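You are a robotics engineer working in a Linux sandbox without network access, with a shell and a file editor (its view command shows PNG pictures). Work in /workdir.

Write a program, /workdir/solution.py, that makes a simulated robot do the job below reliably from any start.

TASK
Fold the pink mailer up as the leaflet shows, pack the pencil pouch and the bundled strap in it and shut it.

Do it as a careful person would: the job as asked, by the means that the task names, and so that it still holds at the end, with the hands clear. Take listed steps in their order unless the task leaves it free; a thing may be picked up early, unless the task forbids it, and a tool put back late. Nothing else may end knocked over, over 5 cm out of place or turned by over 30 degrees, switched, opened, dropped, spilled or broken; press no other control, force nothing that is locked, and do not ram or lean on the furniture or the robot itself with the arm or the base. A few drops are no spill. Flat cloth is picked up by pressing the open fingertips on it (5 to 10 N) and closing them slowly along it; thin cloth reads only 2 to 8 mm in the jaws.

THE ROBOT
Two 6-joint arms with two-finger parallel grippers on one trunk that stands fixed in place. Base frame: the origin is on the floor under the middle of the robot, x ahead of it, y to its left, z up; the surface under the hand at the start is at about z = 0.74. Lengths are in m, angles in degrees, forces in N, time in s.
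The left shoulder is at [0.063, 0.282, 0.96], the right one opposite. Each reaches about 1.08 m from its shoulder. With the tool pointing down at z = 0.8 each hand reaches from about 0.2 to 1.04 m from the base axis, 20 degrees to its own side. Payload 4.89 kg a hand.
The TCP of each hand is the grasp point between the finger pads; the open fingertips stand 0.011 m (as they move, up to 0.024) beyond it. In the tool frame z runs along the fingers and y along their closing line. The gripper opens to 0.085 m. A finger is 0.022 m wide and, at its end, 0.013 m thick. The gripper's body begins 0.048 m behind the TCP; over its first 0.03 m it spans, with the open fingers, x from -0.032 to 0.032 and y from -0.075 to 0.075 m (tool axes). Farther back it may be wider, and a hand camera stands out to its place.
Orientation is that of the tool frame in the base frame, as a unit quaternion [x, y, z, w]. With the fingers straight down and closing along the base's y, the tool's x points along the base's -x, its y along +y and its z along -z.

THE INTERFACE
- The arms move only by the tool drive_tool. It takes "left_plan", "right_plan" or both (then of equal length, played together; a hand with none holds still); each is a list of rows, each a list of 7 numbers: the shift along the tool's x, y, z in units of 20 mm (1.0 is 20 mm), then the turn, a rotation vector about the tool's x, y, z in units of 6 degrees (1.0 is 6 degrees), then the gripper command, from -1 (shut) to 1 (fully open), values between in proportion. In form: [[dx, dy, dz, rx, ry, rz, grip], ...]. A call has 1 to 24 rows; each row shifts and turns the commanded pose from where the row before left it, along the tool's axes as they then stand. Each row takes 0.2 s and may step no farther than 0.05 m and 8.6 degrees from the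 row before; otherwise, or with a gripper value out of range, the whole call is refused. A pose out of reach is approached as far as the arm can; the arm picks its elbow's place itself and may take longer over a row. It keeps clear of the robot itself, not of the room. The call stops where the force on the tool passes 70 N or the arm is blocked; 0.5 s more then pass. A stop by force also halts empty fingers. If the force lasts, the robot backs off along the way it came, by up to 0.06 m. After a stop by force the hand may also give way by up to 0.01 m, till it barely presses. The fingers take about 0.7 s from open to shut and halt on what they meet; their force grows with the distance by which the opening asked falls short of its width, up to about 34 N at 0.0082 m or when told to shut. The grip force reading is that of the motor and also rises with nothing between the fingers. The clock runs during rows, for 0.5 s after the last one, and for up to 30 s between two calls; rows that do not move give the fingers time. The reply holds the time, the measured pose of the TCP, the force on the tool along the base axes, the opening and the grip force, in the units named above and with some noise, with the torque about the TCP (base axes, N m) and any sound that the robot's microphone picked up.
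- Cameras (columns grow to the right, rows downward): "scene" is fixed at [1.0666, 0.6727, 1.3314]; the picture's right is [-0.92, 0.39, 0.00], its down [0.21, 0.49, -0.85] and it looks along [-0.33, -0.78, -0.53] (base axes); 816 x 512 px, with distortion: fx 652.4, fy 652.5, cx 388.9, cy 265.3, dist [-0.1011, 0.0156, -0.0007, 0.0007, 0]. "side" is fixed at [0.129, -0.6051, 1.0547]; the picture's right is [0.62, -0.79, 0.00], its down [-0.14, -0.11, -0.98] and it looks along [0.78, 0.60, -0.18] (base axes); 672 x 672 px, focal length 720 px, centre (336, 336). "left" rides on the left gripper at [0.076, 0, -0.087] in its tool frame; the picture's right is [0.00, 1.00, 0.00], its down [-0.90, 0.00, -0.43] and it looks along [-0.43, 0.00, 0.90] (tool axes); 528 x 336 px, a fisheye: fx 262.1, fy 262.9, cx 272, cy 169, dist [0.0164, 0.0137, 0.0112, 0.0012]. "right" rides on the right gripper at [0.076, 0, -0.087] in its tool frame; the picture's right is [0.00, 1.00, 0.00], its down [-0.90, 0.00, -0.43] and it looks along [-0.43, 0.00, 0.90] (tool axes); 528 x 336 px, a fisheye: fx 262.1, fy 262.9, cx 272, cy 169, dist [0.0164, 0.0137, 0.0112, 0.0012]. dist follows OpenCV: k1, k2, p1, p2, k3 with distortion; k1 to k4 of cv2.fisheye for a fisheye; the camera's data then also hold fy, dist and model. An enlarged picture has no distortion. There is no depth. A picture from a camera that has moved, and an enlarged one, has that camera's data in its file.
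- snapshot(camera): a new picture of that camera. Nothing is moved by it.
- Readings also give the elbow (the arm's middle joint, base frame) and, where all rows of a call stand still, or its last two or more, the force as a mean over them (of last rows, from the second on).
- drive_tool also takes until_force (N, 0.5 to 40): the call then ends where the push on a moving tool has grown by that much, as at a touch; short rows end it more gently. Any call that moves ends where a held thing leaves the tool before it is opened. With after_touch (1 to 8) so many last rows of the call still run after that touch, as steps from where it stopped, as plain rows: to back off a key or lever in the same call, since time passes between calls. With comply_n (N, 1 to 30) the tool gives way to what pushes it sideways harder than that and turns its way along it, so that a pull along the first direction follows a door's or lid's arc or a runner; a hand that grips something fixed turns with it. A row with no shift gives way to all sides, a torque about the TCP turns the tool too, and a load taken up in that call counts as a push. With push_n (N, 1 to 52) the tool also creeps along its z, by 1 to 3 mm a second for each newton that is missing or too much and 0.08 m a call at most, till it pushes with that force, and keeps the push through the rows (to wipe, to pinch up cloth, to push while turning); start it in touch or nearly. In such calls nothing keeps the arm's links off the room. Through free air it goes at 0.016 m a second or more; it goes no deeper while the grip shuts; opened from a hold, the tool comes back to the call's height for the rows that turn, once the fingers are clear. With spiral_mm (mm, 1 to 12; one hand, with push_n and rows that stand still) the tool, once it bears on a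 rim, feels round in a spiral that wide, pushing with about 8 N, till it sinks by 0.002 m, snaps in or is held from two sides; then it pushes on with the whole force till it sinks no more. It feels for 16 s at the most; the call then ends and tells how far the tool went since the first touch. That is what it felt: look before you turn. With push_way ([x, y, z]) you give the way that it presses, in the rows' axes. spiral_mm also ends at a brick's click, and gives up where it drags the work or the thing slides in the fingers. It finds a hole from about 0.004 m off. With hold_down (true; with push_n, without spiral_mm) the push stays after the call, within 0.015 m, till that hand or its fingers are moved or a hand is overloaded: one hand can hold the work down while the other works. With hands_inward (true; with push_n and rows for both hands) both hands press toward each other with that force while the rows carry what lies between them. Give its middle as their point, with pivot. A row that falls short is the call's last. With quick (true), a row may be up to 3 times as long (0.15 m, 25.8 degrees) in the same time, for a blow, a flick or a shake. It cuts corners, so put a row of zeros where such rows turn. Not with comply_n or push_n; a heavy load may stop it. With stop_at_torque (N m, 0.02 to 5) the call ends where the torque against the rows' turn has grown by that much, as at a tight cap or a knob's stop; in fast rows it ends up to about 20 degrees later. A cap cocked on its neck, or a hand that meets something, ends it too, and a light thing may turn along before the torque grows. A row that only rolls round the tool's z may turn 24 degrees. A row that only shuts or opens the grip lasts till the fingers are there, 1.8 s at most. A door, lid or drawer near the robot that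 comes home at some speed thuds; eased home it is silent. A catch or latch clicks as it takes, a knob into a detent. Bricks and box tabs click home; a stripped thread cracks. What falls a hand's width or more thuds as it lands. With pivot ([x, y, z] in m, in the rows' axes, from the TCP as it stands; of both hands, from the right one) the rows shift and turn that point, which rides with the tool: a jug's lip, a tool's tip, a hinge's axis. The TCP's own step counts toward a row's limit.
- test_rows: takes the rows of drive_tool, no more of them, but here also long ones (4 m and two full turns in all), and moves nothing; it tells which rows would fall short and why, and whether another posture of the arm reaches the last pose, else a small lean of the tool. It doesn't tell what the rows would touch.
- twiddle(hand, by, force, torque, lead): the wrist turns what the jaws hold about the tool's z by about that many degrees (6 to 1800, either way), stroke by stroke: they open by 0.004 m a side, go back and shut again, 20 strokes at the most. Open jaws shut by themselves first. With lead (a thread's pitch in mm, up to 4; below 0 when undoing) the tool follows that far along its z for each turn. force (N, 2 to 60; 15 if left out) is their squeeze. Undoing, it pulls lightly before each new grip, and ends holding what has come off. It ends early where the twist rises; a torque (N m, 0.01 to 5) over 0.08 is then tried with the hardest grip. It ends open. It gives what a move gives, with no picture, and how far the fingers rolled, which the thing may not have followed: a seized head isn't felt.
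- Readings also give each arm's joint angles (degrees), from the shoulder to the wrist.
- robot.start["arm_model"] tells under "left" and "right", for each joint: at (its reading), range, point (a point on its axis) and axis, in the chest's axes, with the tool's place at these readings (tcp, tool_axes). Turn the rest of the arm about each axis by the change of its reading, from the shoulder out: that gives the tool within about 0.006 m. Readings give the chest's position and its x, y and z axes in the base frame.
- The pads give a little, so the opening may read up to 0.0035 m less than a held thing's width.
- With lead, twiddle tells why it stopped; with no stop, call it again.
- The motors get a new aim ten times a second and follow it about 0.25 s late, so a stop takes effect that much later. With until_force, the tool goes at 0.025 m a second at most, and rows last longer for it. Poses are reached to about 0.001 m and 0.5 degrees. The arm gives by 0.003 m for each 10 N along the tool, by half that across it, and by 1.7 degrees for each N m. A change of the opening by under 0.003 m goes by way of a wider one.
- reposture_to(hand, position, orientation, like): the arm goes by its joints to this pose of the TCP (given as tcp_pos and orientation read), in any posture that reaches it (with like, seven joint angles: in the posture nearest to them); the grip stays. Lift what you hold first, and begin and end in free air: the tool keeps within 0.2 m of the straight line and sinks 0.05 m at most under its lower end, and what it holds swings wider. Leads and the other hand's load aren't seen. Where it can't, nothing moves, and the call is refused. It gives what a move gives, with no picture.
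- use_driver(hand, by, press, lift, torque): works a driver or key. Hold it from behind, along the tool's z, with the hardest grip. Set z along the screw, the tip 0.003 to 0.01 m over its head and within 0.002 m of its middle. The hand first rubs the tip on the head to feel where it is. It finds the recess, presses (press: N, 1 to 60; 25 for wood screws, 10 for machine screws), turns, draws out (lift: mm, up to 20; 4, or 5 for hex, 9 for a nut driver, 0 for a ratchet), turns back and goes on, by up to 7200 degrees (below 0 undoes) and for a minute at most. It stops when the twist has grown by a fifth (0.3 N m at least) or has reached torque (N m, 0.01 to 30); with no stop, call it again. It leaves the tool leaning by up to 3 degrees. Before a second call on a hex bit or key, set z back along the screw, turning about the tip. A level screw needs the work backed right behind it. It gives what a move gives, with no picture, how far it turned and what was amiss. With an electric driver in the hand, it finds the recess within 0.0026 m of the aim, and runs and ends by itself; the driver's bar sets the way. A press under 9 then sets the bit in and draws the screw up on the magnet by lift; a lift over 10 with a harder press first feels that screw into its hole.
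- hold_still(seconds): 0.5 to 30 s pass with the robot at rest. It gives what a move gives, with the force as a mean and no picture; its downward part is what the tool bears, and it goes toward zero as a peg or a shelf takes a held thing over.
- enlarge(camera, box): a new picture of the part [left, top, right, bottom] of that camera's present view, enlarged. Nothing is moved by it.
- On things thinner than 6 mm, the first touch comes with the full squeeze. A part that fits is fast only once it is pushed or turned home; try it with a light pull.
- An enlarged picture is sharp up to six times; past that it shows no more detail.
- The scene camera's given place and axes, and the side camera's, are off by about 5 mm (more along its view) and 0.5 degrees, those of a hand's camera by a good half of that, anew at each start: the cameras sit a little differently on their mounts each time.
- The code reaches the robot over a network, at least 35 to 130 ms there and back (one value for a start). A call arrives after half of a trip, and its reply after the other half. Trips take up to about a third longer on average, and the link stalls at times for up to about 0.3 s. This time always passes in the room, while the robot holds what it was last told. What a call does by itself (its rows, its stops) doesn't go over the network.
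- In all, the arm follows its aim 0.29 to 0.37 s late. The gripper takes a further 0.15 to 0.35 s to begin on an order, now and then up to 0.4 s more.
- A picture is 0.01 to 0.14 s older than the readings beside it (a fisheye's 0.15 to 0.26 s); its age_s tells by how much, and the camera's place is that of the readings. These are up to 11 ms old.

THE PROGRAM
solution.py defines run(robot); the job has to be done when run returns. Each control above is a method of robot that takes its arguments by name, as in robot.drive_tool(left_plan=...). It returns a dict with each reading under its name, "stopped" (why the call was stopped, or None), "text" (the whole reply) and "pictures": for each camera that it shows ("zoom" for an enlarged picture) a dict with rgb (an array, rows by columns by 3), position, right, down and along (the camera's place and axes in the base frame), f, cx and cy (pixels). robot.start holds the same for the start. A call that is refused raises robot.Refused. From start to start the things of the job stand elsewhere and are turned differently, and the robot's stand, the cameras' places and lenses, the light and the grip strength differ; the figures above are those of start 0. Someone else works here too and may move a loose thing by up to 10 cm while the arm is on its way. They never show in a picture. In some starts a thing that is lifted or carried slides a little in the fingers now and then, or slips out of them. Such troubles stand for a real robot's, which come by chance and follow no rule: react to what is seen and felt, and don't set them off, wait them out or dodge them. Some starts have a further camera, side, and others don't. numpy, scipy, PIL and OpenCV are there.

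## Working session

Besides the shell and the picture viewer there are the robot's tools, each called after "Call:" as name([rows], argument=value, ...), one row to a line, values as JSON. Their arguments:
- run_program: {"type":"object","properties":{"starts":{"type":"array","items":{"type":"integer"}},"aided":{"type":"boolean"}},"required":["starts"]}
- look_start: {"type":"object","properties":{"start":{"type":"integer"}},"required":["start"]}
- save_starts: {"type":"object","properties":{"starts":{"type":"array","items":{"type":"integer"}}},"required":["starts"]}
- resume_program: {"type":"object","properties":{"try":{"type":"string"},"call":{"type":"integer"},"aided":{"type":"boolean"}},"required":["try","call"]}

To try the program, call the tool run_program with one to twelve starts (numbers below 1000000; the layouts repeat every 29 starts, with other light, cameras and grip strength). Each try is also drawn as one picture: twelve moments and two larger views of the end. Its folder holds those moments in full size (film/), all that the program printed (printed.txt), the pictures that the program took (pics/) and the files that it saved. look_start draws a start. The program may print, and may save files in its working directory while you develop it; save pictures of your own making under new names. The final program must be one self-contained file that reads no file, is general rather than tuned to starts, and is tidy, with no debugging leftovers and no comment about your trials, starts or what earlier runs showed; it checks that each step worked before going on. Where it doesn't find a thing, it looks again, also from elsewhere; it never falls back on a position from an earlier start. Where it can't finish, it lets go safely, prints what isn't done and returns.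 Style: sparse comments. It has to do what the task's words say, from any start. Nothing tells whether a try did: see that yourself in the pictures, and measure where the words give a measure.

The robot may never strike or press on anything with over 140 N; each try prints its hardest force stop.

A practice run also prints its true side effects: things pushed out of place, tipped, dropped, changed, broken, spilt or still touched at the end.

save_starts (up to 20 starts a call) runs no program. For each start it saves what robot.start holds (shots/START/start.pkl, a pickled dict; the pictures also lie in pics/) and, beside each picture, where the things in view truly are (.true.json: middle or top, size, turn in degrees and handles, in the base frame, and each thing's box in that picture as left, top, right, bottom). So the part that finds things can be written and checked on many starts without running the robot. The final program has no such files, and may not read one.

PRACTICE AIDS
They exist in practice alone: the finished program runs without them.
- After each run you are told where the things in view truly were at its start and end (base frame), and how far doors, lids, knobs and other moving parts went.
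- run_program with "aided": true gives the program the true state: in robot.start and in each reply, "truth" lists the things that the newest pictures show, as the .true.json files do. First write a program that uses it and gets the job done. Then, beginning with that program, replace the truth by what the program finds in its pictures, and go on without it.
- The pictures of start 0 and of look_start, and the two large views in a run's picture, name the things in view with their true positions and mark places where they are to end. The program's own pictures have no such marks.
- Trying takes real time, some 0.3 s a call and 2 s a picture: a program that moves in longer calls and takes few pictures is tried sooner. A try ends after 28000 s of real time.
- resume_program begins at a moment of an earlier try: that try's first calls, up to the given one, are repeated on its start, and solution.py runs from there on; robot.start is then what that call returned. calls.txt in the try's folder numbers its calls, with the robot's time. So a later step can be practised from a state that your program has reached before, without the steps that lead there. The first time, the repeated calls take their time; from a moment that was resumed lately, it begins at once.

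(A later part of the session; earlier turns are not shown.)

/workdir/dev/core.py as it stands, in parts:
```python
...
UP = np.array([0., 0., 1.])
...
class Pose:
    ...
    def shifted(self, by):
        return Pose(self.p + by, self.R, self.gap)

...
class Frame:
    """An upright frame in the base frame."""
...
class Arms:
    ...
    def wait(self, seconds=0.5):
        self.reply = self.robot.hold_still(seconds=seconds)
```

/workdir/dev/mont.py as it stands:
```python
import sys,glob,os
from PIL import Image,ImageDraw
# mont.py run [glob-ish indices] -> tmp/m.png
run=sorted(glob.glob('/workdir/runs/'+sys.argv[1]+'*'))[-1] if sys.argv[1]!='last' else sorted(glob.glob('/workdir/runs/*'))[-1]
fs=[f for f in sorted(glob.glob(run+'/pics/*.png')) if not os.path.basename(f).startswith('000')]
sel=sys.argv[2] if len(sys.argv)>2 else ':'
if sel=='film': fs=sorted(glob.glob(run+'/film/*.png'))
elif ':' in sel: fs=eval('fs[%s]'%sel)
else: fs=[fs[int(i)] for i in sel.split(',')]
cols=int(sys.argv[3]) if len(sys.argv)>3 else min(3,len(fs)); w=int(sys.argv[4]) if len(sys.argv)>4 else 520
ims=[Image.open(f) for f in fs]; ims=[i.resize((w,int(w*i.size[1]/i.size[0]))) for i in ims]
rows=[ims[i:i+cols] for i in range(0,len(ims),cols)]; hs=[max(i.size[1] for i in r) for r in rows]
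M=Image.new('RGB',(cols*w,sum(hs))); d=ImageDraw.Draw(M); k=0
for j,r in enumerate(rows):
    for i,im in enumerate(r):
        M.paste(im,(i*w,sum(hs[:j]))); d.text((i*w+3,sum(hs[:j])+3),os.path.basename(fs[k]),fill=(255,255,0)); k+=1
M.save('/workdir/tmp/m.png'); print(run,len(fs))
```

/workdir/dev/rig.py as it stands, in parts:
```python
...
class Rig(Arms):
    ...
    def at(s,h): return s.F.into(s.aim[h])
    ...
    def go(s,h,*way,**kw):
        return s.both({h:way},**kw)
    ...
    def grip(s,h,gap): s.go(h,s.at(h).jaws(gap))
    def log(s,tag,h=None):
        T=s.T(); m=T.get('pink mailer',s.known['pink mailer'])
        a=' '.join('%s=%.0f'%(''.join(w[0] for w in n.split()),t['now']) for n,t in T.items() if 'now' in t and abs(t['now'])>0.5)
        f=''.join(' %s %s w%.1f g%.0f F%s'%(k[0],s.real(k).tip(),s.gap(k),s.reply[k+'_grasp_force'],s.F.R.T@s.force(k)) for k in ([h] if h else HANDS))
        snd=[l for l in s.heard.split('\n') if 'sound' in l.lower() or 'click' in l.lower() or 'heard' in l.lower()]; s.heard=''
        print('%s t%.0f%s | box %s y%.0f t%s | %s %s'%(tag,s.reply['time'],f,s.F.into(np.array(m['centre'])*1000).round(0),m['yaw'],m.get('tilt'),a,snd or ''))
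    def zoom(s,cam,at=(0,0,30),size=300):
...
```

Call:
run_program(starts=[3], aided=true)

```text
start 3: the program ran to its end; ended at 80 s after 39 calls; force stops 0; side effects: sp pin tipped; sp knob tipped; sp knob was pushed out of place; sp spring was pushed out of place; sp pin was pushed out of place; order box front is still touched; picture: runs/023_start3/film.png
truly, at the start (base frame, m): pink mailer middle [0.749, 0.101, 0.741], turned -94.0 degrees; pencil pouch middle [0.968, 0.3, 0.749], turned -123.0 degrees; pink mailer inside top [0.753, 0.101, 0.743], turned -94.0 degrees; bundled strap middle [0.779, -0.179, 0.748], turned -32.0 degrees; pink mailer left front ear middle [0.674, 0.217, 0.741], turned to -0.0 degrees (shut 90.0, open 0.0); pivot pin middle [0.715, -0.27, 0.763], turned -90.0 degrees; pink mailer right inner wall middle [0.737, -0.084, 0.741], turned to 0.0 degrees (shut 90.0, open 0.0); pink mailer right front ear middle [0.66, -0.005, 0.741], turned to -0.0 degrees (shut 90.0, open 0.0); pink mailer right wall top middle [0.739, -0.052, 0.741], turned to 0.0 degrees (shut 90.0, open 0.0); pink mailer left inner wall middle [0.76, 0.286, 0.741], turned to 0.0 degrees (shut 90.0, open 0.0); ball grip middle [0.715, -0.355, 0.758], turned -90.0 degrees; pink mailer left wall top middle [0.758, 0.254, 0.741], turned to 0.0 degrees (shut 90.0, open 0.0); return spring middle [0.785, -0.27, 0.755], turned -90.0 degrees; pink mailer left outer wall middle [0.756, 0.221, 0.741], turned to -0.0 degrees (shut 90.0, open 0.0); pink mailer right outer wall middle [0.741, -0.019, 0.741], turned to -0.0 degrees (shut 90.0, open 0.0); pink mailer front wall middle [0.666, 0.106, 0.741], turned to 0.0 degrees (shut 90.0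, open 0.0)
truly, at the end (base frame, m): pink mailer middle [0.689, -0.028, 0.742], turned 179.0 degrees; pencil pouch middle [0.968, 0.3, 0.749], turned -123.0 degrees; pink mailer inside top [0.689, -0.032, 0.743], turned 179.0 degrees; bundled strap middle [0.679, -0.34, 0.748], turned -18.0 degrees; pink mailer front wall middle [0.69, 0.018, 0.77], turned to 105.9 degrees (shut 90.0, open 0.0); pink mailer left inner wall middle [0.875, -0.032, 0.741], turned to 0.6 degrees (shut 90.0, open 0.0); pink mailer left wall top middle [0.843, -0.031, 0.741], turned to -0.5 degrees (shut 90.0, open 0.0); pink mailer left front ear middle [0.801, 0.016, 0.769], turned to -0.7 degrees (shut 90.0, open 0.0); pink mailer left outer wall middle [0.81, -0.031, 0.742], turned to -0.0 degrees (shut 90.0, open 0.0); pink mailer right front ear middle [0.579, 0.021, 0.769], turned to -1.2 degrees (shut 90.0, open 0.0); pink mailer right outer wall middle [0.569, -0.025, 0.742], turned to 0.5 degrees (shut 90.0, open 0.0); pink mailer right wall top middle [0.536, -0.025, 0.742], turned to 0.8 degrees (shut 90.0, open 0.0); pink mailer back wall middle [0.688, -0.112, 0.742], turned to -0.1 degrees (shut 90.0, open 0.0); pink mailer left back ear middle [0.799, -0.113, 0.742], turned to 1.2 degrees (shut 90.0, open 0.0); pink mailer right back ear middle [0.577, -0.108, 0.742], turned to 1.2 degrees (shut 90.0, open 0.0); pink mailer right inner wall middle [0.504, -0.024, 0.743], turned to 0.9 degrees (shut 90.0, open 0.0)
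truly, parts that move: pink mailer left front ear turns from 90 (shut) to 0 (open) degrees: -0 at the start, -5.5 to -0 on the way, -0.7 at the end; pink mailer right inner wall turns from 90 (shut) to 0 (open) degrees: 0 at the start, 0 to 1.2 on the way, 0.9 at the end; pink mailer right front ear turns from 90 (shut) to 0 (open) degrees: -0 at the start, -5.5 to -0 on the way, -1.2 at the end; pink mailer right wall top turns from 90 (shut) to 0 (open) degrees: 0 at the start, 0 to 1.2 on the way, 0.8 at the end; pink mailer left inner wall turns from 90 (shut) to 0 (open) degrees: 0 at the start, 0 to 0.7 on the way, 0.6 at the end; pink mailer left wall top turns from 90 (shut) to 0 (open) degrees: 0 at the start, -0.5 to 0.9 on the way, -0.5 at the end; pink mailer left outer wall turns from 90 (shut) to 0 (open) degrees: -0 at the start, -0 to 0.8 on the way, -0 at the end; pink mailer right outer wall turns from 90 (shut) to 0 (open) degrees: -0 at the start, -0 to 2.2 on the way, 0.5 at the end
lift t22 r [ 35.  -61.   26.2] w85.0 g1 F[ 3.4 -8.5 -1.4] | box [-0.  3.  2.] y-93 t0 | fw=23 low=1 
lift t30 r [ 35.5 -54.3  40.8] w85.0 g0 F[ 1.  -4.1 -1.5] | box [-0.  1.  2.] y-93 t0 | fw=43 low=1 
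over t33 r [34.8 -3.6 34.5] w31.5 g4 F[-0.  -6.4  4.8] | box [0. 0. 1.] y-93 t0 | fw=138 rfe=-6 lfe=-6 
  ! off left 7.2 
  ! off left 5.8 
pinch t40 r [ 35.5 -51.   34.2] w3.0 g20 F[-0.1  0.   1.3] | box [1. 4. 1.] y-92 t0 | fw=90 rfe=-1 lfe=-1 
tilted t44 r [ 36.1 -33.4 110.2] w3.0 g19 F[-0.1  0.1 -0.5] | box [ 2. 11. 63.] y-92 t16 | fw=87 rfe=-1 lfe=-1 bw=2 
carried t50 r [ 35.9 -50.7  34.1] w3.0 g20 F[0.1 0.3 3.5] | box [2. 4. 2.] y-90 t0 | fw=90 rfe=-1 lfe=-1 
rolled t53 r [ 49.7 -43.4  87.4] w3.0 g19 F[ 0.1  0.2 -1.2] | box [ 8.  6. 55.] y-91 t16 | fw=89 rfe=-1 row=1 lfe=-1 bw=2 rbe=1 
  ! off left 8.6 
  ! off left 7.4 
under t63 l [-59.3 233.8   8.5] w0.0 g20 F[-9.1 -1.1 14.7] | box [ 9.  6. 56.] y-92 t16 | fw=90 llw=3 rfe=-1 tf=1 l=1 row=1 lfe=-1 bw=2 rbe=1 
rests t68 l [-58.1 234.    8.4] w0.0 g19 F[-6.7 -0.8 11.1] r [ 36.4 -53.4  92.3] w29.9 g0 F[-1.  -0.2 -0.1] | box [ 1. -8. 45.] y-91 t13 | fw=78 tf=1 llw=2 rfe=-1 l=2 row=1 lfe=-1 bw=2 rbe=1 
  ! off right 9.8 
  ! off right 8.2 
pinned t76 l [-56.5 234.2   8.4] w0.0 g20 F[-2.9  1.   9.9] r [ 37.8 -10.1  21.8] w3.3 g19 F[ 0.6  1.4 26. ] | box [85. 21.  2.] y-179 t0 | fw=106 rfe=-1 rwt=1 lfe=-1 rbe=1 liw=1 low=1 riw=1 lwt=1 lbe=1 
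  ! off left 262.0 : [0.3333, -0.3093, 1.2659]
left joints allow a turn about the tool's z of: [230.0, -110.0]
chest position: [-0.0008, -0.0, 0.96]
chest axes: [[1.0, 0.0, 0.0008], [0.0, 1.0, 0.0], [-0.0008, 0.0, 1.0]]
abort t80 l [-162.7  -22.4   11.2] w0.0 g14 F[-3.7 -4.1 10. ] r [ 30.9 -46.3  21.6] w3.3 g19 F[ 1.1  3.7 26.2] | box [2. 3. 2.] y179 t0 | fw=106 liw=1 lfe=-1 rfe=-1 rwt=1 lbe=1 rbe=1 riw=1
```

```bash
cd /workdir; python3 dev/mont.py last : 1 700; cp tmp/m.png tmp/m1.png; python3 - <<'E'
import glob
from PIL import Image
fs=sorted(glob.glob('/workdir/runs/023*/film/*.png')); print(fs)
ims=[Image.open(f) for f in fs[8:12]]; w,h=ims[0].size; print(w,h)
M=Image.new('RGB',(1200,2*int(600*h/w)))
for i,im in enumerate(ims): M.paste(im.resize((600,int(600*h/w))),(i%2*600,i//2*int(600*h/w)))
M.save('/workdir/tmp/m.png')
E
```

```text
/workdir/runs/023_start3 1
['/workdir/runs/023_start3/film/00_0s.png', '/workdir/runs/023_start3/film/01_7s.png', '/workdir/runs/023_start3/film/02_13s.png', '/workdir/runs/023_start3/film/03_25s.png', '/workdir/runs/023_start3/film/04_30s.png', '/workdir/runs/023_start3/film/05_36s.png', '/workdir/runs/023_start3/film/06_42s.png', '/workdir/runs/023_start3/film/07_49s.png', '/workdir/runs/023_start3/film/08_59s.png', '/workdir/runs/023_start3/film/09_72s.png', '/workdir/runs/023_start3/film/10_79s.png', '/workdir/runs/023_start3/film/11_80s.png']
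640 400
```

View /workdir/tmp/m1.png

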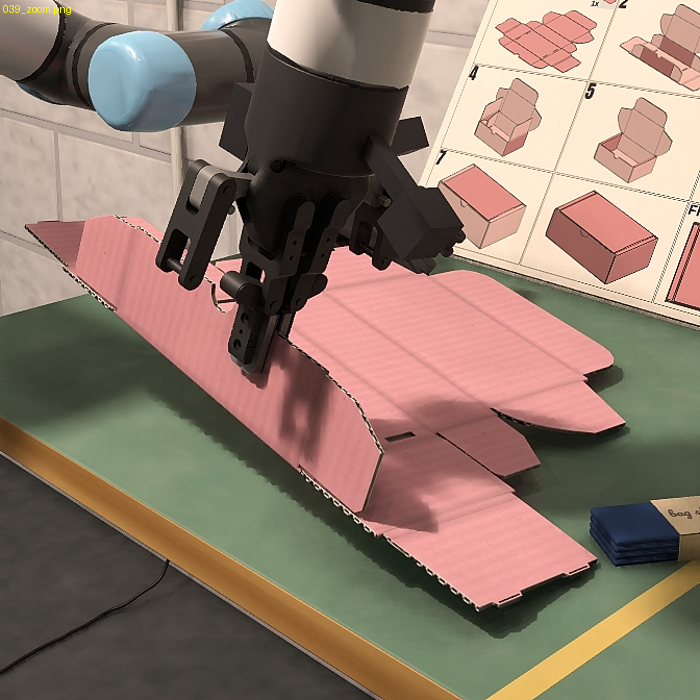

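View /workdir/tmp/m.png

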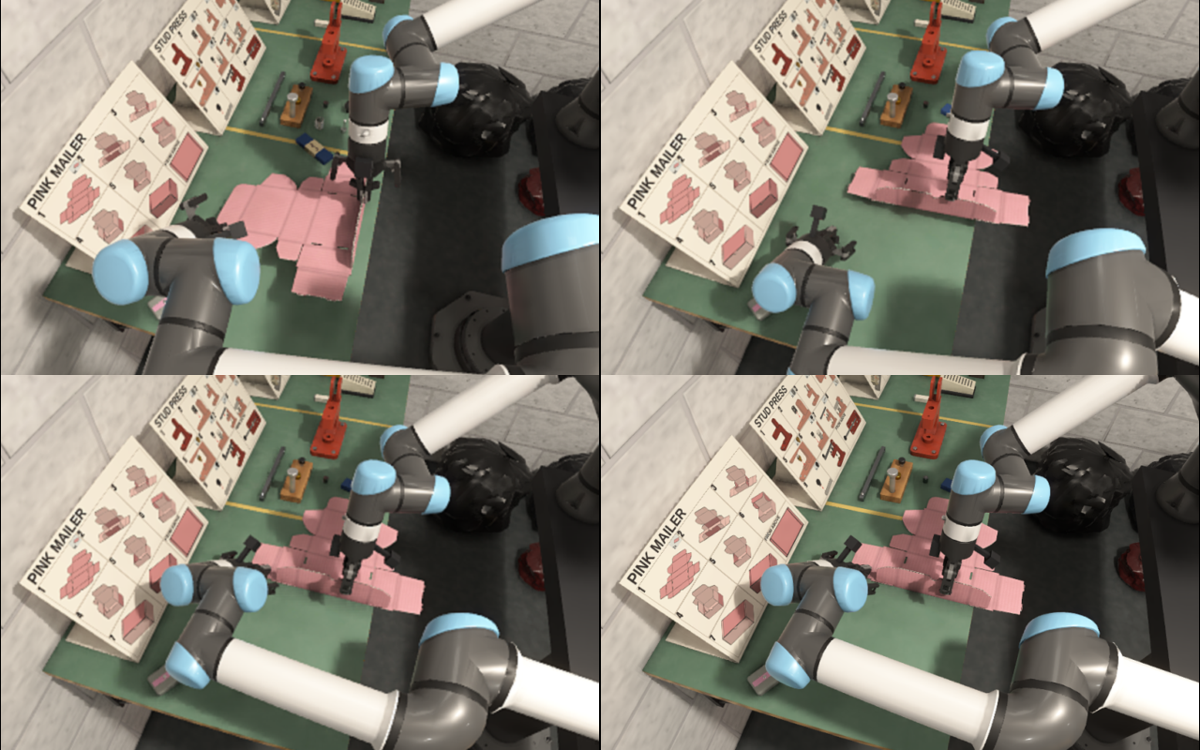

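```bash
cd /workdir; tail -16 runs/023_start3/calls.txt | tr '\n' ';'; cat > dev/x3.py <<'E'

def run(robot):
    s=Rig(robot); s.F=Frame([670,60,740],-90); A='right'; s.aim[A].gap=0
    s.log('start'); s.zoom('side',(35,-54,50),150)
    s.grip(A,30); s.log('open',A); s.zoom('side',(35,-54,50),150); s.wait(1); s.log('open',A)
    s.go(A,s.at(A).shifted(UP*20)); s.log('up',A); s.zoom('side',(35,-54,60),150)
    s.go(A,s.at(A).shifted(UP*40)); s.log('up',A); s.zoom('side',(35,-54,90),150)
E
cat dev/core.py dev/rig.py dev/x3.py > solution.py
```

```text
24 48.8 s drive_tool;25 50.4 s hold_still;26 53.2 s drive_tool;27 58.7 s drive_tool;28 61.2 s drive_tool;29 63.2 s drive_tool;30 63.3 s enlarge;31 65.2 s drive_tool;32 67.2 s drive_tool;33 68.3 s drive_tool;34 71.6 s drive_tool;35 72.8 s drive_tool;36 74.5 s drive_tool;37 76.2 s drive_tool;38 78.7 s drive_tool;39 79.7 s drive_tool;
```

```bash
cd /workdir; ls; ls dev; wc -l dev/*.py
```

```text
dev
pics
runs
shots
solution.py
start0
tmp
core.py
e1.py
e2.py
kin.py
lib0.py
lib1.py
mont.py
ortho.py
rig.py
st.py
x1.py
x2.py
x3.py
  219 dev/core.py
   21 dev/e1.py
   10 dev/e2.py
  114 dev/kin.py
   14 dev/lib0.py
   76 dev/lib1.py
   17 dev/mont.py
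   20 dev/ortho.py
   63 dev/rig.py
   50 dev/st.py
   21 dev/x1.py
    3 dev/x2.py
    7 dev/x3.py
  635 total
```

```bash
cd /workdir; cat dev/core.py dev/rig.py
```

```text
import numpy as np
from scipy.spatial.transform import Rotation

HANDS = ('left', 'right')
UP = np.array([0., 0., 1.])
FULL = 85.0   # jaw opening, mm
PAD = 6.5     # pad thickness
CARD = 3.0


class Trouble(Exception):
    pass


def vec(*v):
    return np.array(v, float)


def unit(v):
    return np.asarray(v, float) / np.linalg.norm(v)


def turn(axis, degrees):
    return Rotation.from_rotvec(unit(axis) * np.radians(degrees)).as_matrix()


def heading(degrees):
    return vec(np.cos(np.radians(degrees)), np.sin(np.radians(degrees)), 0)


def tool(camera_to, lean_to=0, lean=0):
    """Fingers down, the hand camera toward one azimuth, the hand leaning toward another."""
    return turn(heading(lean_to + 90), lean) @ turn(UP, camera_to - 180) @ np.diag([-1., 1, -1])


def tip_reach(gap):
    """How far the fingertips stand beyond the TCP."""
    return np.sqrt(57 ** 2 - (max(gap, 0) / 2 - 6.2) ** 2) - 33


class Pose:
    """TCP place (mm), tool axes, and the jaw opening asked for."""

    def __init__(self, p, R, gap):
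        self.p, self.R, self.gap = np.asarray(p, float), R, gap

    @classmethod
    def of_tip(cls, point, R, gap=0, x=0, y=0):
        return cls(point - R @ vec(x, y, tip_reach(gap)), R, gap)

    def tip(self):
        return self.p + self.R[:, 2] * tip_reach(self.gap)

    def shifted(self, by):
        return Pose(self.p + by, self.R, self.gap)

    def back(self, by):
        return self.shifted(-by * self.R[:, 2])

    def turned(self, point, axis, degrees):
        Q = turn(axis, degrees)
        return Pose(point + Q @ (self.p - point), Q @ self.R, self.gap)

    def jaws(self, gap):
        return Pose(self.p, self.R, gap)

    def loaded(self, force, torque):
        """The aim at which the yielding arm stands here under this load."""
        give = self.R @ (vec(.15, .15, .3) * (self.R.T @ force))
        twist = Rotation.from_rotvec(-np.radians(1.7) * np.asarray(torque)).as_matrix()
        return Pose(self.p - give, twist @ self.R, self.gap)

    def pressing(self, point, newtons):
        return self.loaded(UP * newtons, np.cross(point - self.p, UP * newtons) / 1000)


class Frame:
    """An upright frame in the base frame."""

    def __init__(self, origin, yaw):
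        self.o, self.yaw, self.R = np.asarray(origin, float), yaw, turn(UP, yaw)

    def out(self, thing):
        if isinstance(thing, Pose):
            return Pose(self.out(thing.p), self.R @ thing.R, thing.gap)
        return self.o + np.asarray(thing) @ self.R.T

    def into(self, thing):
        if isinstance(thing, Pose):
            return Pose(self.into(thing.p), self.R.T @ thing.R, thing.gap)
        return (np.asarray(thing) - self.o) @ self.R


class Linkage:
    """Kinematics of one arm, from the model that the robot gives."""
    JOINTS = [0, 1, 3, 4, 5, 6]

    def __init__(self, start, hand):
        model = start['arm_model'][hand]
        chest, axes = 1000 * vec(*start['chest position']), np.array(start['chest axes'])
        self.home = np.array(model['at'])[self.JOINTS]
        self.low, self.high = np.array(model['range'])[self.JOINTS].T
        self.points = chest + 1000 * np.array(model['point'])[self.JOINTS] @ axes
        self.axes = np.array([unit(a) for a in np.array(model['axis'])[self.JOINTS] @ axes])
        self.tcp = chest + 1000 * np.array(model['tcp']) @ axes
        self.tool = Rotation.from_matrix((np.array(model['tool_axes']) @ axes).T).as_matrix()

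    def forward(self, q):
        """TCP, tool axes, and each joint's point and axis."""
        spins = Rotation.from_rotvec(self.axes * np.radians(q - self.home)[:, None]).as_matrix()
        R, shift, points, axes = np.eye(3), np.zeros(3), [], []
        for point, axis, spin in zip(self.points, self.axes, spins):
            points.append(R @ point + shift)
            axes.append(R @ axis)
            R = R @ spin
            shift = points[-1] - R @ point
        return R @ self.tcp + shift, R @ self.tool, np.array(points), np.array(axes)

    def follow(self, q, pose):
        """The joint angles after going straight to the pose, limits aside; None if out of reach."""
        for _ in range(60):
            p, R, points, axes = self.forward(q)
            miss = np.r_[pose.p - p, 200 * Rotation.from_matrix(pose.R @ R.T).as_rotvec()]
            size = np.linalg.norm(miss)
            if size < 0.5:
                return q
            J = np.vstack([np.cross(axes, p - points).T, 200 * axes.T])
            change = np.degrees(J.T @ np.linalg.solve(J @ J.T + 25 * np.eye(6), miss * min(1, 70 / size)))
            q = q + change * min(1, 20 / np.abs(change).max())
        return None

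    def posture(self, pose):
        """Joint angles for the pose with the elbow up and the wrist as at the start."""
        down = self.tool[:, 2]
        swing = Rotation.align_vectors([pose.R[:, 2]], [down])[0].as_matrix()
        q = self.follow(self.home, Pose(pose.p, swing @ self.tool, 0))
        q = q if q is None else self.follow(q, pose)
        if q is not None:
            q[5] = (q[5] + 180) % 360 - 180
        return q

    def allows(self, q, margin=3):
        return q is not None and bool(np.all(q > self.low + margin) and np.all(q < self.high - margin))


class Arms:
    """Moves the hands through poses in the base frame and keeps track of their aims."""

    def __init__(self, robot):
        self.robot, self.reply, self.heard = robot, robot.start, ''
        self.aim = {}
        self.linkage = {hand: Linkage(robot.start, hand) for hand in HANDS}
        for hand in HANDS:
            self.rebase(hand, self.gap(hand) if self.gap(hand) > 6 else 0)

    def gap(self, hand):
        return min(FULL, 1000 * self.reply[hand + '_opening'])

    def force(self, hand):
        return vec(*self.reply.get(hand + '_mean force', self.reply[hand + '_wrist_force']))

    def pose(self, hand):
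        R = Rotation.from_quat(self.reply[hand + '_orientation']).as_matrix()
        return Pose(1000 * vec(*self.reply[hand + '_tcp_pos']), R, self.gap(hand))

    def joints(self, hand):
        return np.array(self.reply[hand + '_joint angles'])[Linkage.JOINTS]

    def across(self, hand, start, goal):
        """Poses from start to goal: the fingertips go straight, the wrist turns within its limits."""
        arm = self.linkage[hand]
        a, b = arm.posture(start), arm.posture(goal)
        if a is None or not arm.allows(b):
            raise Trouble('the %s hand cannot reach its place' % hand)
        n = int(np.abs(b - a)[3:].max() / 30) + 1
        return [Pose.of_tip(start.tip() + t * (goal.tip() - start.tip()), arm.forward(a + t * (b - a))[1], goal.gap)
                for t in np.arange(1, n) / n] + [goal]

    def rebase(self, hand, gap=None):
        now = self.pose(hand).jaws(self.aim[hand].gap if gap is None else gap)
        if np.linalg.norm(self.force(hand)) > 2:
            now = now.loaded(self.force(hand), self.reply[hand + '_torque'])
        self.aim[hand] = now

    def rows(self, paths, step, swing):
        at = {hand: self.aim[hand] for hand in paths}
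        rows = {hand: [] for hand in paths}
        for goals in zip(*paths.values()):
            legs = {hand: (goal.p - at[hand].p, Rotation.from_matrix(at[hand].R.T @ goal.R).as_rotvec(), goal)
                    for hand, goal in zip(paths, goals)}
            n = max(max(np.linalg.norm(shift) / step, np.degrees(np.linalg.norm(spin)) / swing)
                    for shift, spin, _ in legs.values())
            n = max(1, int(np.ceil(n)))
            for hand, (shift, spin, goal) in legs.items():
                R = at[hand].R
                for gap in np.linspace(at[hand].gap, goal.gap, n + 1)[1:]:
                    grip = np.clip(2 * gap / FULL - 1, -1, 1)
                    rows[hand].append([float(v) for v in (*(R.T @ shift / n / 20), *(np.degrees(spin) / n / 6), grip)])
                    R = R @ Rotation.from_rotvec(spin / n).as_matrix()
                at[hand] = goal
        return rows

    def move(self, paths, step=40, swing=8, **options):
        """Returns why the move was stopped, or None."""
        rows = self.rows(paths, step, swing)
        for first in range(0, len(next(iter(rows.values()))), 24):
            plans = {hand + '_plan': plan[first:first + 24] for hand, plan in rows.items()}
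            self.reply = self.robot.drive_tool(**plans, **options)
            self.heard += self.reply['text']
            if self.reply['stopped']:
                for hand, plan in rows.items():
                    self.rebase(hand, (plan[first:first + 24][-1][6] + 1) * FULL / 2)
                return self.reply['stopped']
        for hand, path in paths.items():
            self.aim[hand] = path[-1]
        return None

    def wait(self, seconds=0.5):
        self.reply = self.robot.hold_still(seconds=seconds)

np.set_printoptions(precision=1,suppress=True,linewidth=160)
class Rig(Arms):
    def __init__(s,robot):
        if 'arm_model' not in robot.start: robot.start['arm_model']=MODEL
        super().__init__(robot); s.cams={}; s.known={}; s.frame()
    def T(s):
        T={t['name'].replace('pink mailer ',''):t for t in s.reply['truth']}; s.known.update(T); return T
    def frame(s):
        T=s.T(); m=T['pink mailer']; a=m['yaw']
        if 'left outer wall' in T and 'right outer wall' in T:
            d=np.array(T['right outer wall']['pivot'])-T['left outer wall']['pivot']; a=np.degrees(np.arctan2(d[1],d[0]))
        s.F=Frame([m['centre'][0]*1000,m['centre'][1]*1000,740],a)
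    def ang(s,n): s.T(); return s.known[n]['now']
    def at(s,h): return s.F.into(s.aim[h])
    def real(s,h): return s.F.into(s.pose(h))
    def go(s,h,*way,**kw):
        return s.both({h:way},**kw)
    def both(s,paths,**kw):
        st=s.move({h:[s.F.out(p) for p in w] for h,w in paths.items()},**kw)
        if 'until_force' in kw: return st
        if st and 'left the tool' in st and 'push_n' not in kw: print('  (lost)'); return s.both({h:w[-1:] for h,w in paths.items()},**kw)
        if st and 'push_n' in kw: print('  stop',str(st)[:100]); return st
        if st: print('  STOP',str(st)[:200]); s.log('abort'); raise SystemExit
        if 'push_n' in kw: return
        for h in paths:
            e=np.linalg.norm(s.pose(h).loaded(s.force(h),s.reply[h+'_torque']).p-s.aim[h].p)
            if e>5: print('  ! off',h,'%.1f'%e,s.reply['text'][-200:] if e>12 else '')
            if e>12: s.log('abort'); raise SystemExit
    def push(s,h,n,*way,to=-UP,hold=True,**kw):
        if hold: kw['hold_down']=True
        return s.go(h,*way,push_n=n,push_way=[float(v) for v in s.aim[h].R.T@s.F.R@to],**kw)
    def pin(s,h,pose,n):
        s.go(h,pose.shifted(UP*8)); s.go(h,pose.shifted(-UP*6),until_force=3,step=3); s.push(h,n,*[s.at(h)]*4)
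    def lift(s,h,by=60):
        s.rebase(h); s.go(h,s.at(h).shifted(UP*by))
    def high(s,h,pose,z=170,**kw):
        a=s.at(h); up=lambda p:p.shifted(UP*max(0,z-p.tip()[2]))
        s.go(h,up(a),*[s.F.into(p) for p in s.across(h,s.F.out(up(a)),s.F.out(up(pose)))],**kw)
    def grip(s,h,gap): s.go(h,s.at(h).jaws(gap))
    def log(s,tag,h=None):
        T=s.T(); m=T.get('pink mailer',s.known['pink mailer'])
        a=' '.join('%s=%.0f'%(''.join(w[0] for w in n.split()),t['now']) for n,t in T.items() if 'now' in t and abs(t['now'])>0.5)
        f=''.join(' %s %s w%.1f g%.0f F%s'%(k[0],s.real(k).tip(),s.gap(k),s.reply[k+'_grasp_force'],s.F.R.T@s.force(k)) for k in ([h] if h else HANDS))
        snd=[l for l in s.heard.split('\n') if 'sound' in l.lower() or 'click' in l.lower() or 'heard' in l.lower()]; s.heard=''
        print('%s t%.0f%s | box %s y%.0f t%s | %s %s'%(tag,s.reply['time'],f,s.F.into(np.array(m['centre'])*1000).round(0),m['yaw'],m.get('tilt'),a,snd or ''))
    def zoom(s,cam,at=(0,0,30),size=300):
        if cam not in s.cams: s.cams[cam]=s.robot.start.get('pictures',{}).get(cam) or s.robot.snapshot(camera=cam)['pictures'][cam]
        c=s.cams[cam]
        if cam in HANDS:
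            p=s.pose(cam); c=dict(c,position=p.p/1000+p.R@[.076,0,-.087],right=p.R@[0,1,0],down=p.R@[-.9,0,-.43],along=p.R@[-.43,0,.9])
        d=s.F.out(at)/1000-c['position']; z=d@c['along']
        u,v=c['cx']+c['f']*(d@c['right'])/z,c['cy']+c['f']*(d@c['down'])/z
        if cam in HANDS:
            q=np.array([u-c['cx'],v-c['cy']])/c['f']; n=np.linalg.norm(q); u,v=q/n*np.arctan(n)*c['f']+[c['cx'],c['cy']]; z=np.linalg.norm(d)
        H,W=c['rgb'].shape[:2]; w=c['f']*size/1000/z/2; hh=w*H/W
        s.robot.enlarge(camera=cam,box=[int(max(0,u-w)),int(max(0,v-hh)),int(min(W,u+w)),int(min(H,v+hh))])

def paddle(point,R,toward,gap=0):
    """Pose whose tip corner/edge that leads in the direction `toward` lies at point."""
    d=R.T@unit(toward)
    return Pose.of_tip(point,R,gap,x=11*np.clip(d[0]*8,-1,1),y=(gap/2+PAD)*np.clip(d[1]*8,-1,1))
MODEL={'left': {'at': [-4.25, -0.05, 0.0, 112.15, 112.1, 90.0, -4.26], 'range': [[-170.0, 170.0], [-95.0, 112.0], [0.0, 0.0], [2.0, 164.0], [-66.0, 273.0], [-170.0, 170.0], [-175.0, 175.0]], 'point': [[0.06, 0.42, 0.0], [0.0702, 0.2824, 0.0], [0.0702, 0.2824, 0.0], [0.0602, 0.413, 0.425], [0.4224, 0.4399, 0.2775], [0.4318, 0.3133, 0.2775], [0.5315, 0.3207, 0.1775]], 'axis': [[0.0, 0.0, -1.0], [-0.0741, 0.9972, 0.0], [0.0, 0.0, 0.0], [-0.0741, 0.9972, 0.0], [0.0741, -0.9972, 0.0], [0.9972, 0.0741, 0.0], [0.0, 0.0, 1.0]], 'slides': [False, False, False, False, False, False, False], 'tcp': [0.5315, 0.3207, 0.0354], 'tool_axes': [[-1.0, 0.0002, 0.0], [0.0002, 1.0, 0.0], [0.0, 0.0, -1.0]]}, 'right': {'at': [12.19, 11.4, 0.0, 96.14, 107.53, 89.95, 12.19], 'range': [[-170.0, 170.0], [-95.0, 112.0], [0.0, 0.0], [2.0, 164.0], [-66.0, 273.0], [-170.0, 170.0], [-175.0, 175.0]], 'point': [[0.06, -0.42, 0.0], [0.0309, -0.2851, 0.0], [0.0309, -0.2851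, 0.0], [0.1406, -0.3954, 0.4166], [0.506, -0.3165, 0.2985], [0.4791, -0.1923, 0.2985], [0.5769, -0.1712, 0.1984]], 'axis': [[0.0, 0.0, 1.0], [-0.2112, 0.9774, 0.0], [0.0, 0.0, 0.0], [-0.2112, 0.9774, 0.0], [0.2112, -0.9774, 0.0], [-0.9774, -0.2112, 0.0002], [-0.0004, 0.0007, -1.0]], 'slides': [False, False, False, False, False, False, False], 'tcp': [0.5768, -0.171, 0.0564], 'tool_axes': [[-1.0, -0.0001, 0.0004], [-0.0001, 1.0, 0.0007], [-0.0004, 0.0007, -1.0]]}}
```

```bash
cd /workdir; cat dev/st.py dev/x2.py dev/x3.py; cat dev/mont.py
```

```text
X_,Y_=vec(1,0,0),vec(0,1,0)
def fwall(X,a,r,n=1.5):
    a=np.radians(a); return vec(X,-54,1.5)+r*vec(0,-np.cos(a),np.sin(a))+n*vec(0,-np.sin(a),-np.cos(a))
def bwall(X,a,r,n=1.5):
    return fwall(X,a,r,n)*[1,-1,1]
def reframe(s):
    s.frame()
def front(s,A='left',B='right',X=35):
    pa=paddle(vec(-10,40,3),tool(135,135,33),-UP)
    R=tool(0,-90,4); near=lambda p,w=FULL:Pose.of_tip(p,R,w,y=w/2)
    pb=near(vec(X,-119,.45))
    s.high(A,pa); s.pin(A,pa,30); s.high(B,pb)
    for N,aa in ((12,(5,10,15,20,25)),(10,(5,10,15,20,25,30,35,40))):
        s.frame()
        s.go(B,pb.shifted(UP*8)); s.go(B,pb.shifted(-UP*.5),step=3)
        s.push(B,N,*[s.at(B)]*5,to=Y_)
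        p=s.at(B); a0=s.ang('front wall')
        s.push(B,N,*[p.shifted(fwall(X,a+a0,58.8)-fwall(X,a0,58.8)) for a in aa],to=Y_,step=3); s.log('lift',B)
        s.rebase(B)
        if N==12: s.go(B,s.at(B).shifted(vec(0,-14,-8)))
    s.frame()
    def sweep(a):
        if a<=90: return near(fwall(X,a,58.8)-UP*14,np.interp(a,(55,90),(60,30)))
        return near(fwall(X,a,45),30)
    s.go(B,*[sweep(a) for a in (60,70,80,90,100,110,120,130,137,143)],step=8); s.log('over',B)
    s.go(B,*[sweep(a) for a in (130,115,100,90)]); s.lift(A,30); s.go(A,s.at(A).shifted(vec(-120,0,130))); s.frame()
    g=Pose.of_tip(vec(X,-54,32),tool(0),0)
    s.go(B,g.jaws(30)); s.go(B,g); s.log('pinch',B)
def carry(s,h,to):
    g=s.at(h); tilt=lambda p:p.turned(vec(0,270,0),X_,-14)
    s.go(h,tilt(g),step=10,swing=4); s.wait(1); s.log('tilted',h)
    s.F=to; s.go(h,tilt(g),step=15,swing=3); s.go(h,g,step=10); s.wait(1); s.log('carried',h)
def back(s,A='right',B='left'):
    g=s.at(A)
    s.go(A,g.turned(vec(215,50,0),vec(-145,215,0),16),step=10,swing=4); s.log('rolled',A)
    R=tool(0,180,50)
    push=lambda a,r=187:Pose.of_tip(bwall(-55,a,r,0)+(vec(0,0,-19)*np.cos(np.radians(min(a,90)))+bwall(0,a,0,10)-bwall(0,a,0,0)),R,0)
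    p=Pose.of_tip(vec(-55,235,12),R,0); s.high(B,p.shifted(-X_*70)); s.go(B,p.shifted(-X_*70),p); s.log('under',B); s.zoom('side',(0,80,50),450)
    s.go(A,g,swing=4,step=10); s.grip(A,30); s.go(A,s.at(A).shifted(UP*60)); s.log('rests')
    pa=paddle(vec(45,-15,3),tool(270,0,15),-UP)
    s.high(A,pa,z=100); s.go(A,pa.shifted(UP*25)); s.go(A,pa.shifted(UP*2),step=5); s.push(A,25,*[s.at(A)]*5); s.log('pinned'); s.frame()
    s.go(B,*[push(a) for a in range(15,56,10)],step=15); s.log('55',B); s.zoom('side',(0,80,80),450)
    s.go(B,*[push(a) for a in range(65,96,10)],step=15); s.log('95',B)
    s.go(B,*[push(a) for a in range(85,34,-10)]); s.log('free',B)
    s.lift(A,90); s.frame(); pa=paddle(vec(140,-5,3),tool(0,0,27),-UP)
    s.high(A,pa,z=100); s.pin(A,pa,25)
    s.go(B,*[push(a) for a in range(45,136,10)],step=20); s.log('135',B)
    s.go(B,push(143),step=8); s.log('143',B); s.zoom('side',(0,0,60),400)
    s.go(B,*[push(a) for a in range(135,54,-10)]); s.go(B,s.at(B).shifted(vec(-120,0,60))); s.lift(A,100); s.log('free')

def run(robot):
    s=Rig(robot); front(s); carry(s,'right',Frame([670,60,740],-90)); back(s)

def run(robot):
    s=Rig(robot); s.F=Frame([670,60,740],-90); A='right'; s.aim[A].gap=0
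    s.log('start'); s.zoom('side',(35,-54,50),150)
    s.grip(A,30); s.log('open',A); s.zoom('side',(35,-54,50),150); s.wait(1); s.log('open',A)
    s.go(A,s.at(A).shifted(UP*20)); s.log('up',A); s.zoom('side',(35,-54,60),150)
    s.go(A,s.at(A).shifted(UP*40)); s.log('up',A); s.zoom('side',(35,-54,90),150)
import sys,glob,os
from PIL import Image,ImageDraw
# mont.py run [glob-ish indices] -> tmp/m.png
run=sorted(glob.glob('/workdir/runs/'+sys.argv[1]+'*'))[-1] if sys.argv[1]!='last' else sorted(glob.glob('/workdir/runs/*'))[-1]
fs=[f for f in sorted(glob.glob(run+'/pics/*.png')) if not os.path.basename(f).startswith('000')]
sel=sys.argv[2] if len(sys.argv)>2 else ':'
if sel=='film': fs=sorted(glob.glob(run+'/film/*.png'))
elif ':' in sel: fs=eval('fs[%s]'%sel)
else: fs=[fs[int(i)] for i in sel.split(',')]
cols=int(sys.argv[3]) if len(sys.argv)>3 else min(3,len(fs)); w=int(sys.argv[4]) if len(sys.argv)>4 else 520
ims=[Image.open(f) for f in fs]; ims=[i.resize((w,int(w*i.size[1]/i.size[0]))) for i in ims]
rows=[ims[i:i+cols] for i in range(0,len(ims),cols)]; hs=[max(i.size[1] for i in r) for r in rows]
M=Image.new('RGB',(cols*w,sum(hs))); d=ImageDraw.Draw(M); k=0
for j,r in enumerate(rows):
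    for i,im in enumerate(r):
        M.paste(im,(i*w,sum(hs[:j]))); d.text((i*w+3,sum(hs[:j])+3),os.path.basename(fs[k]),fill=(255,255,0)); k+=1
M.save('/workdir/tmp/m.png'); print(run,len(fs))
```

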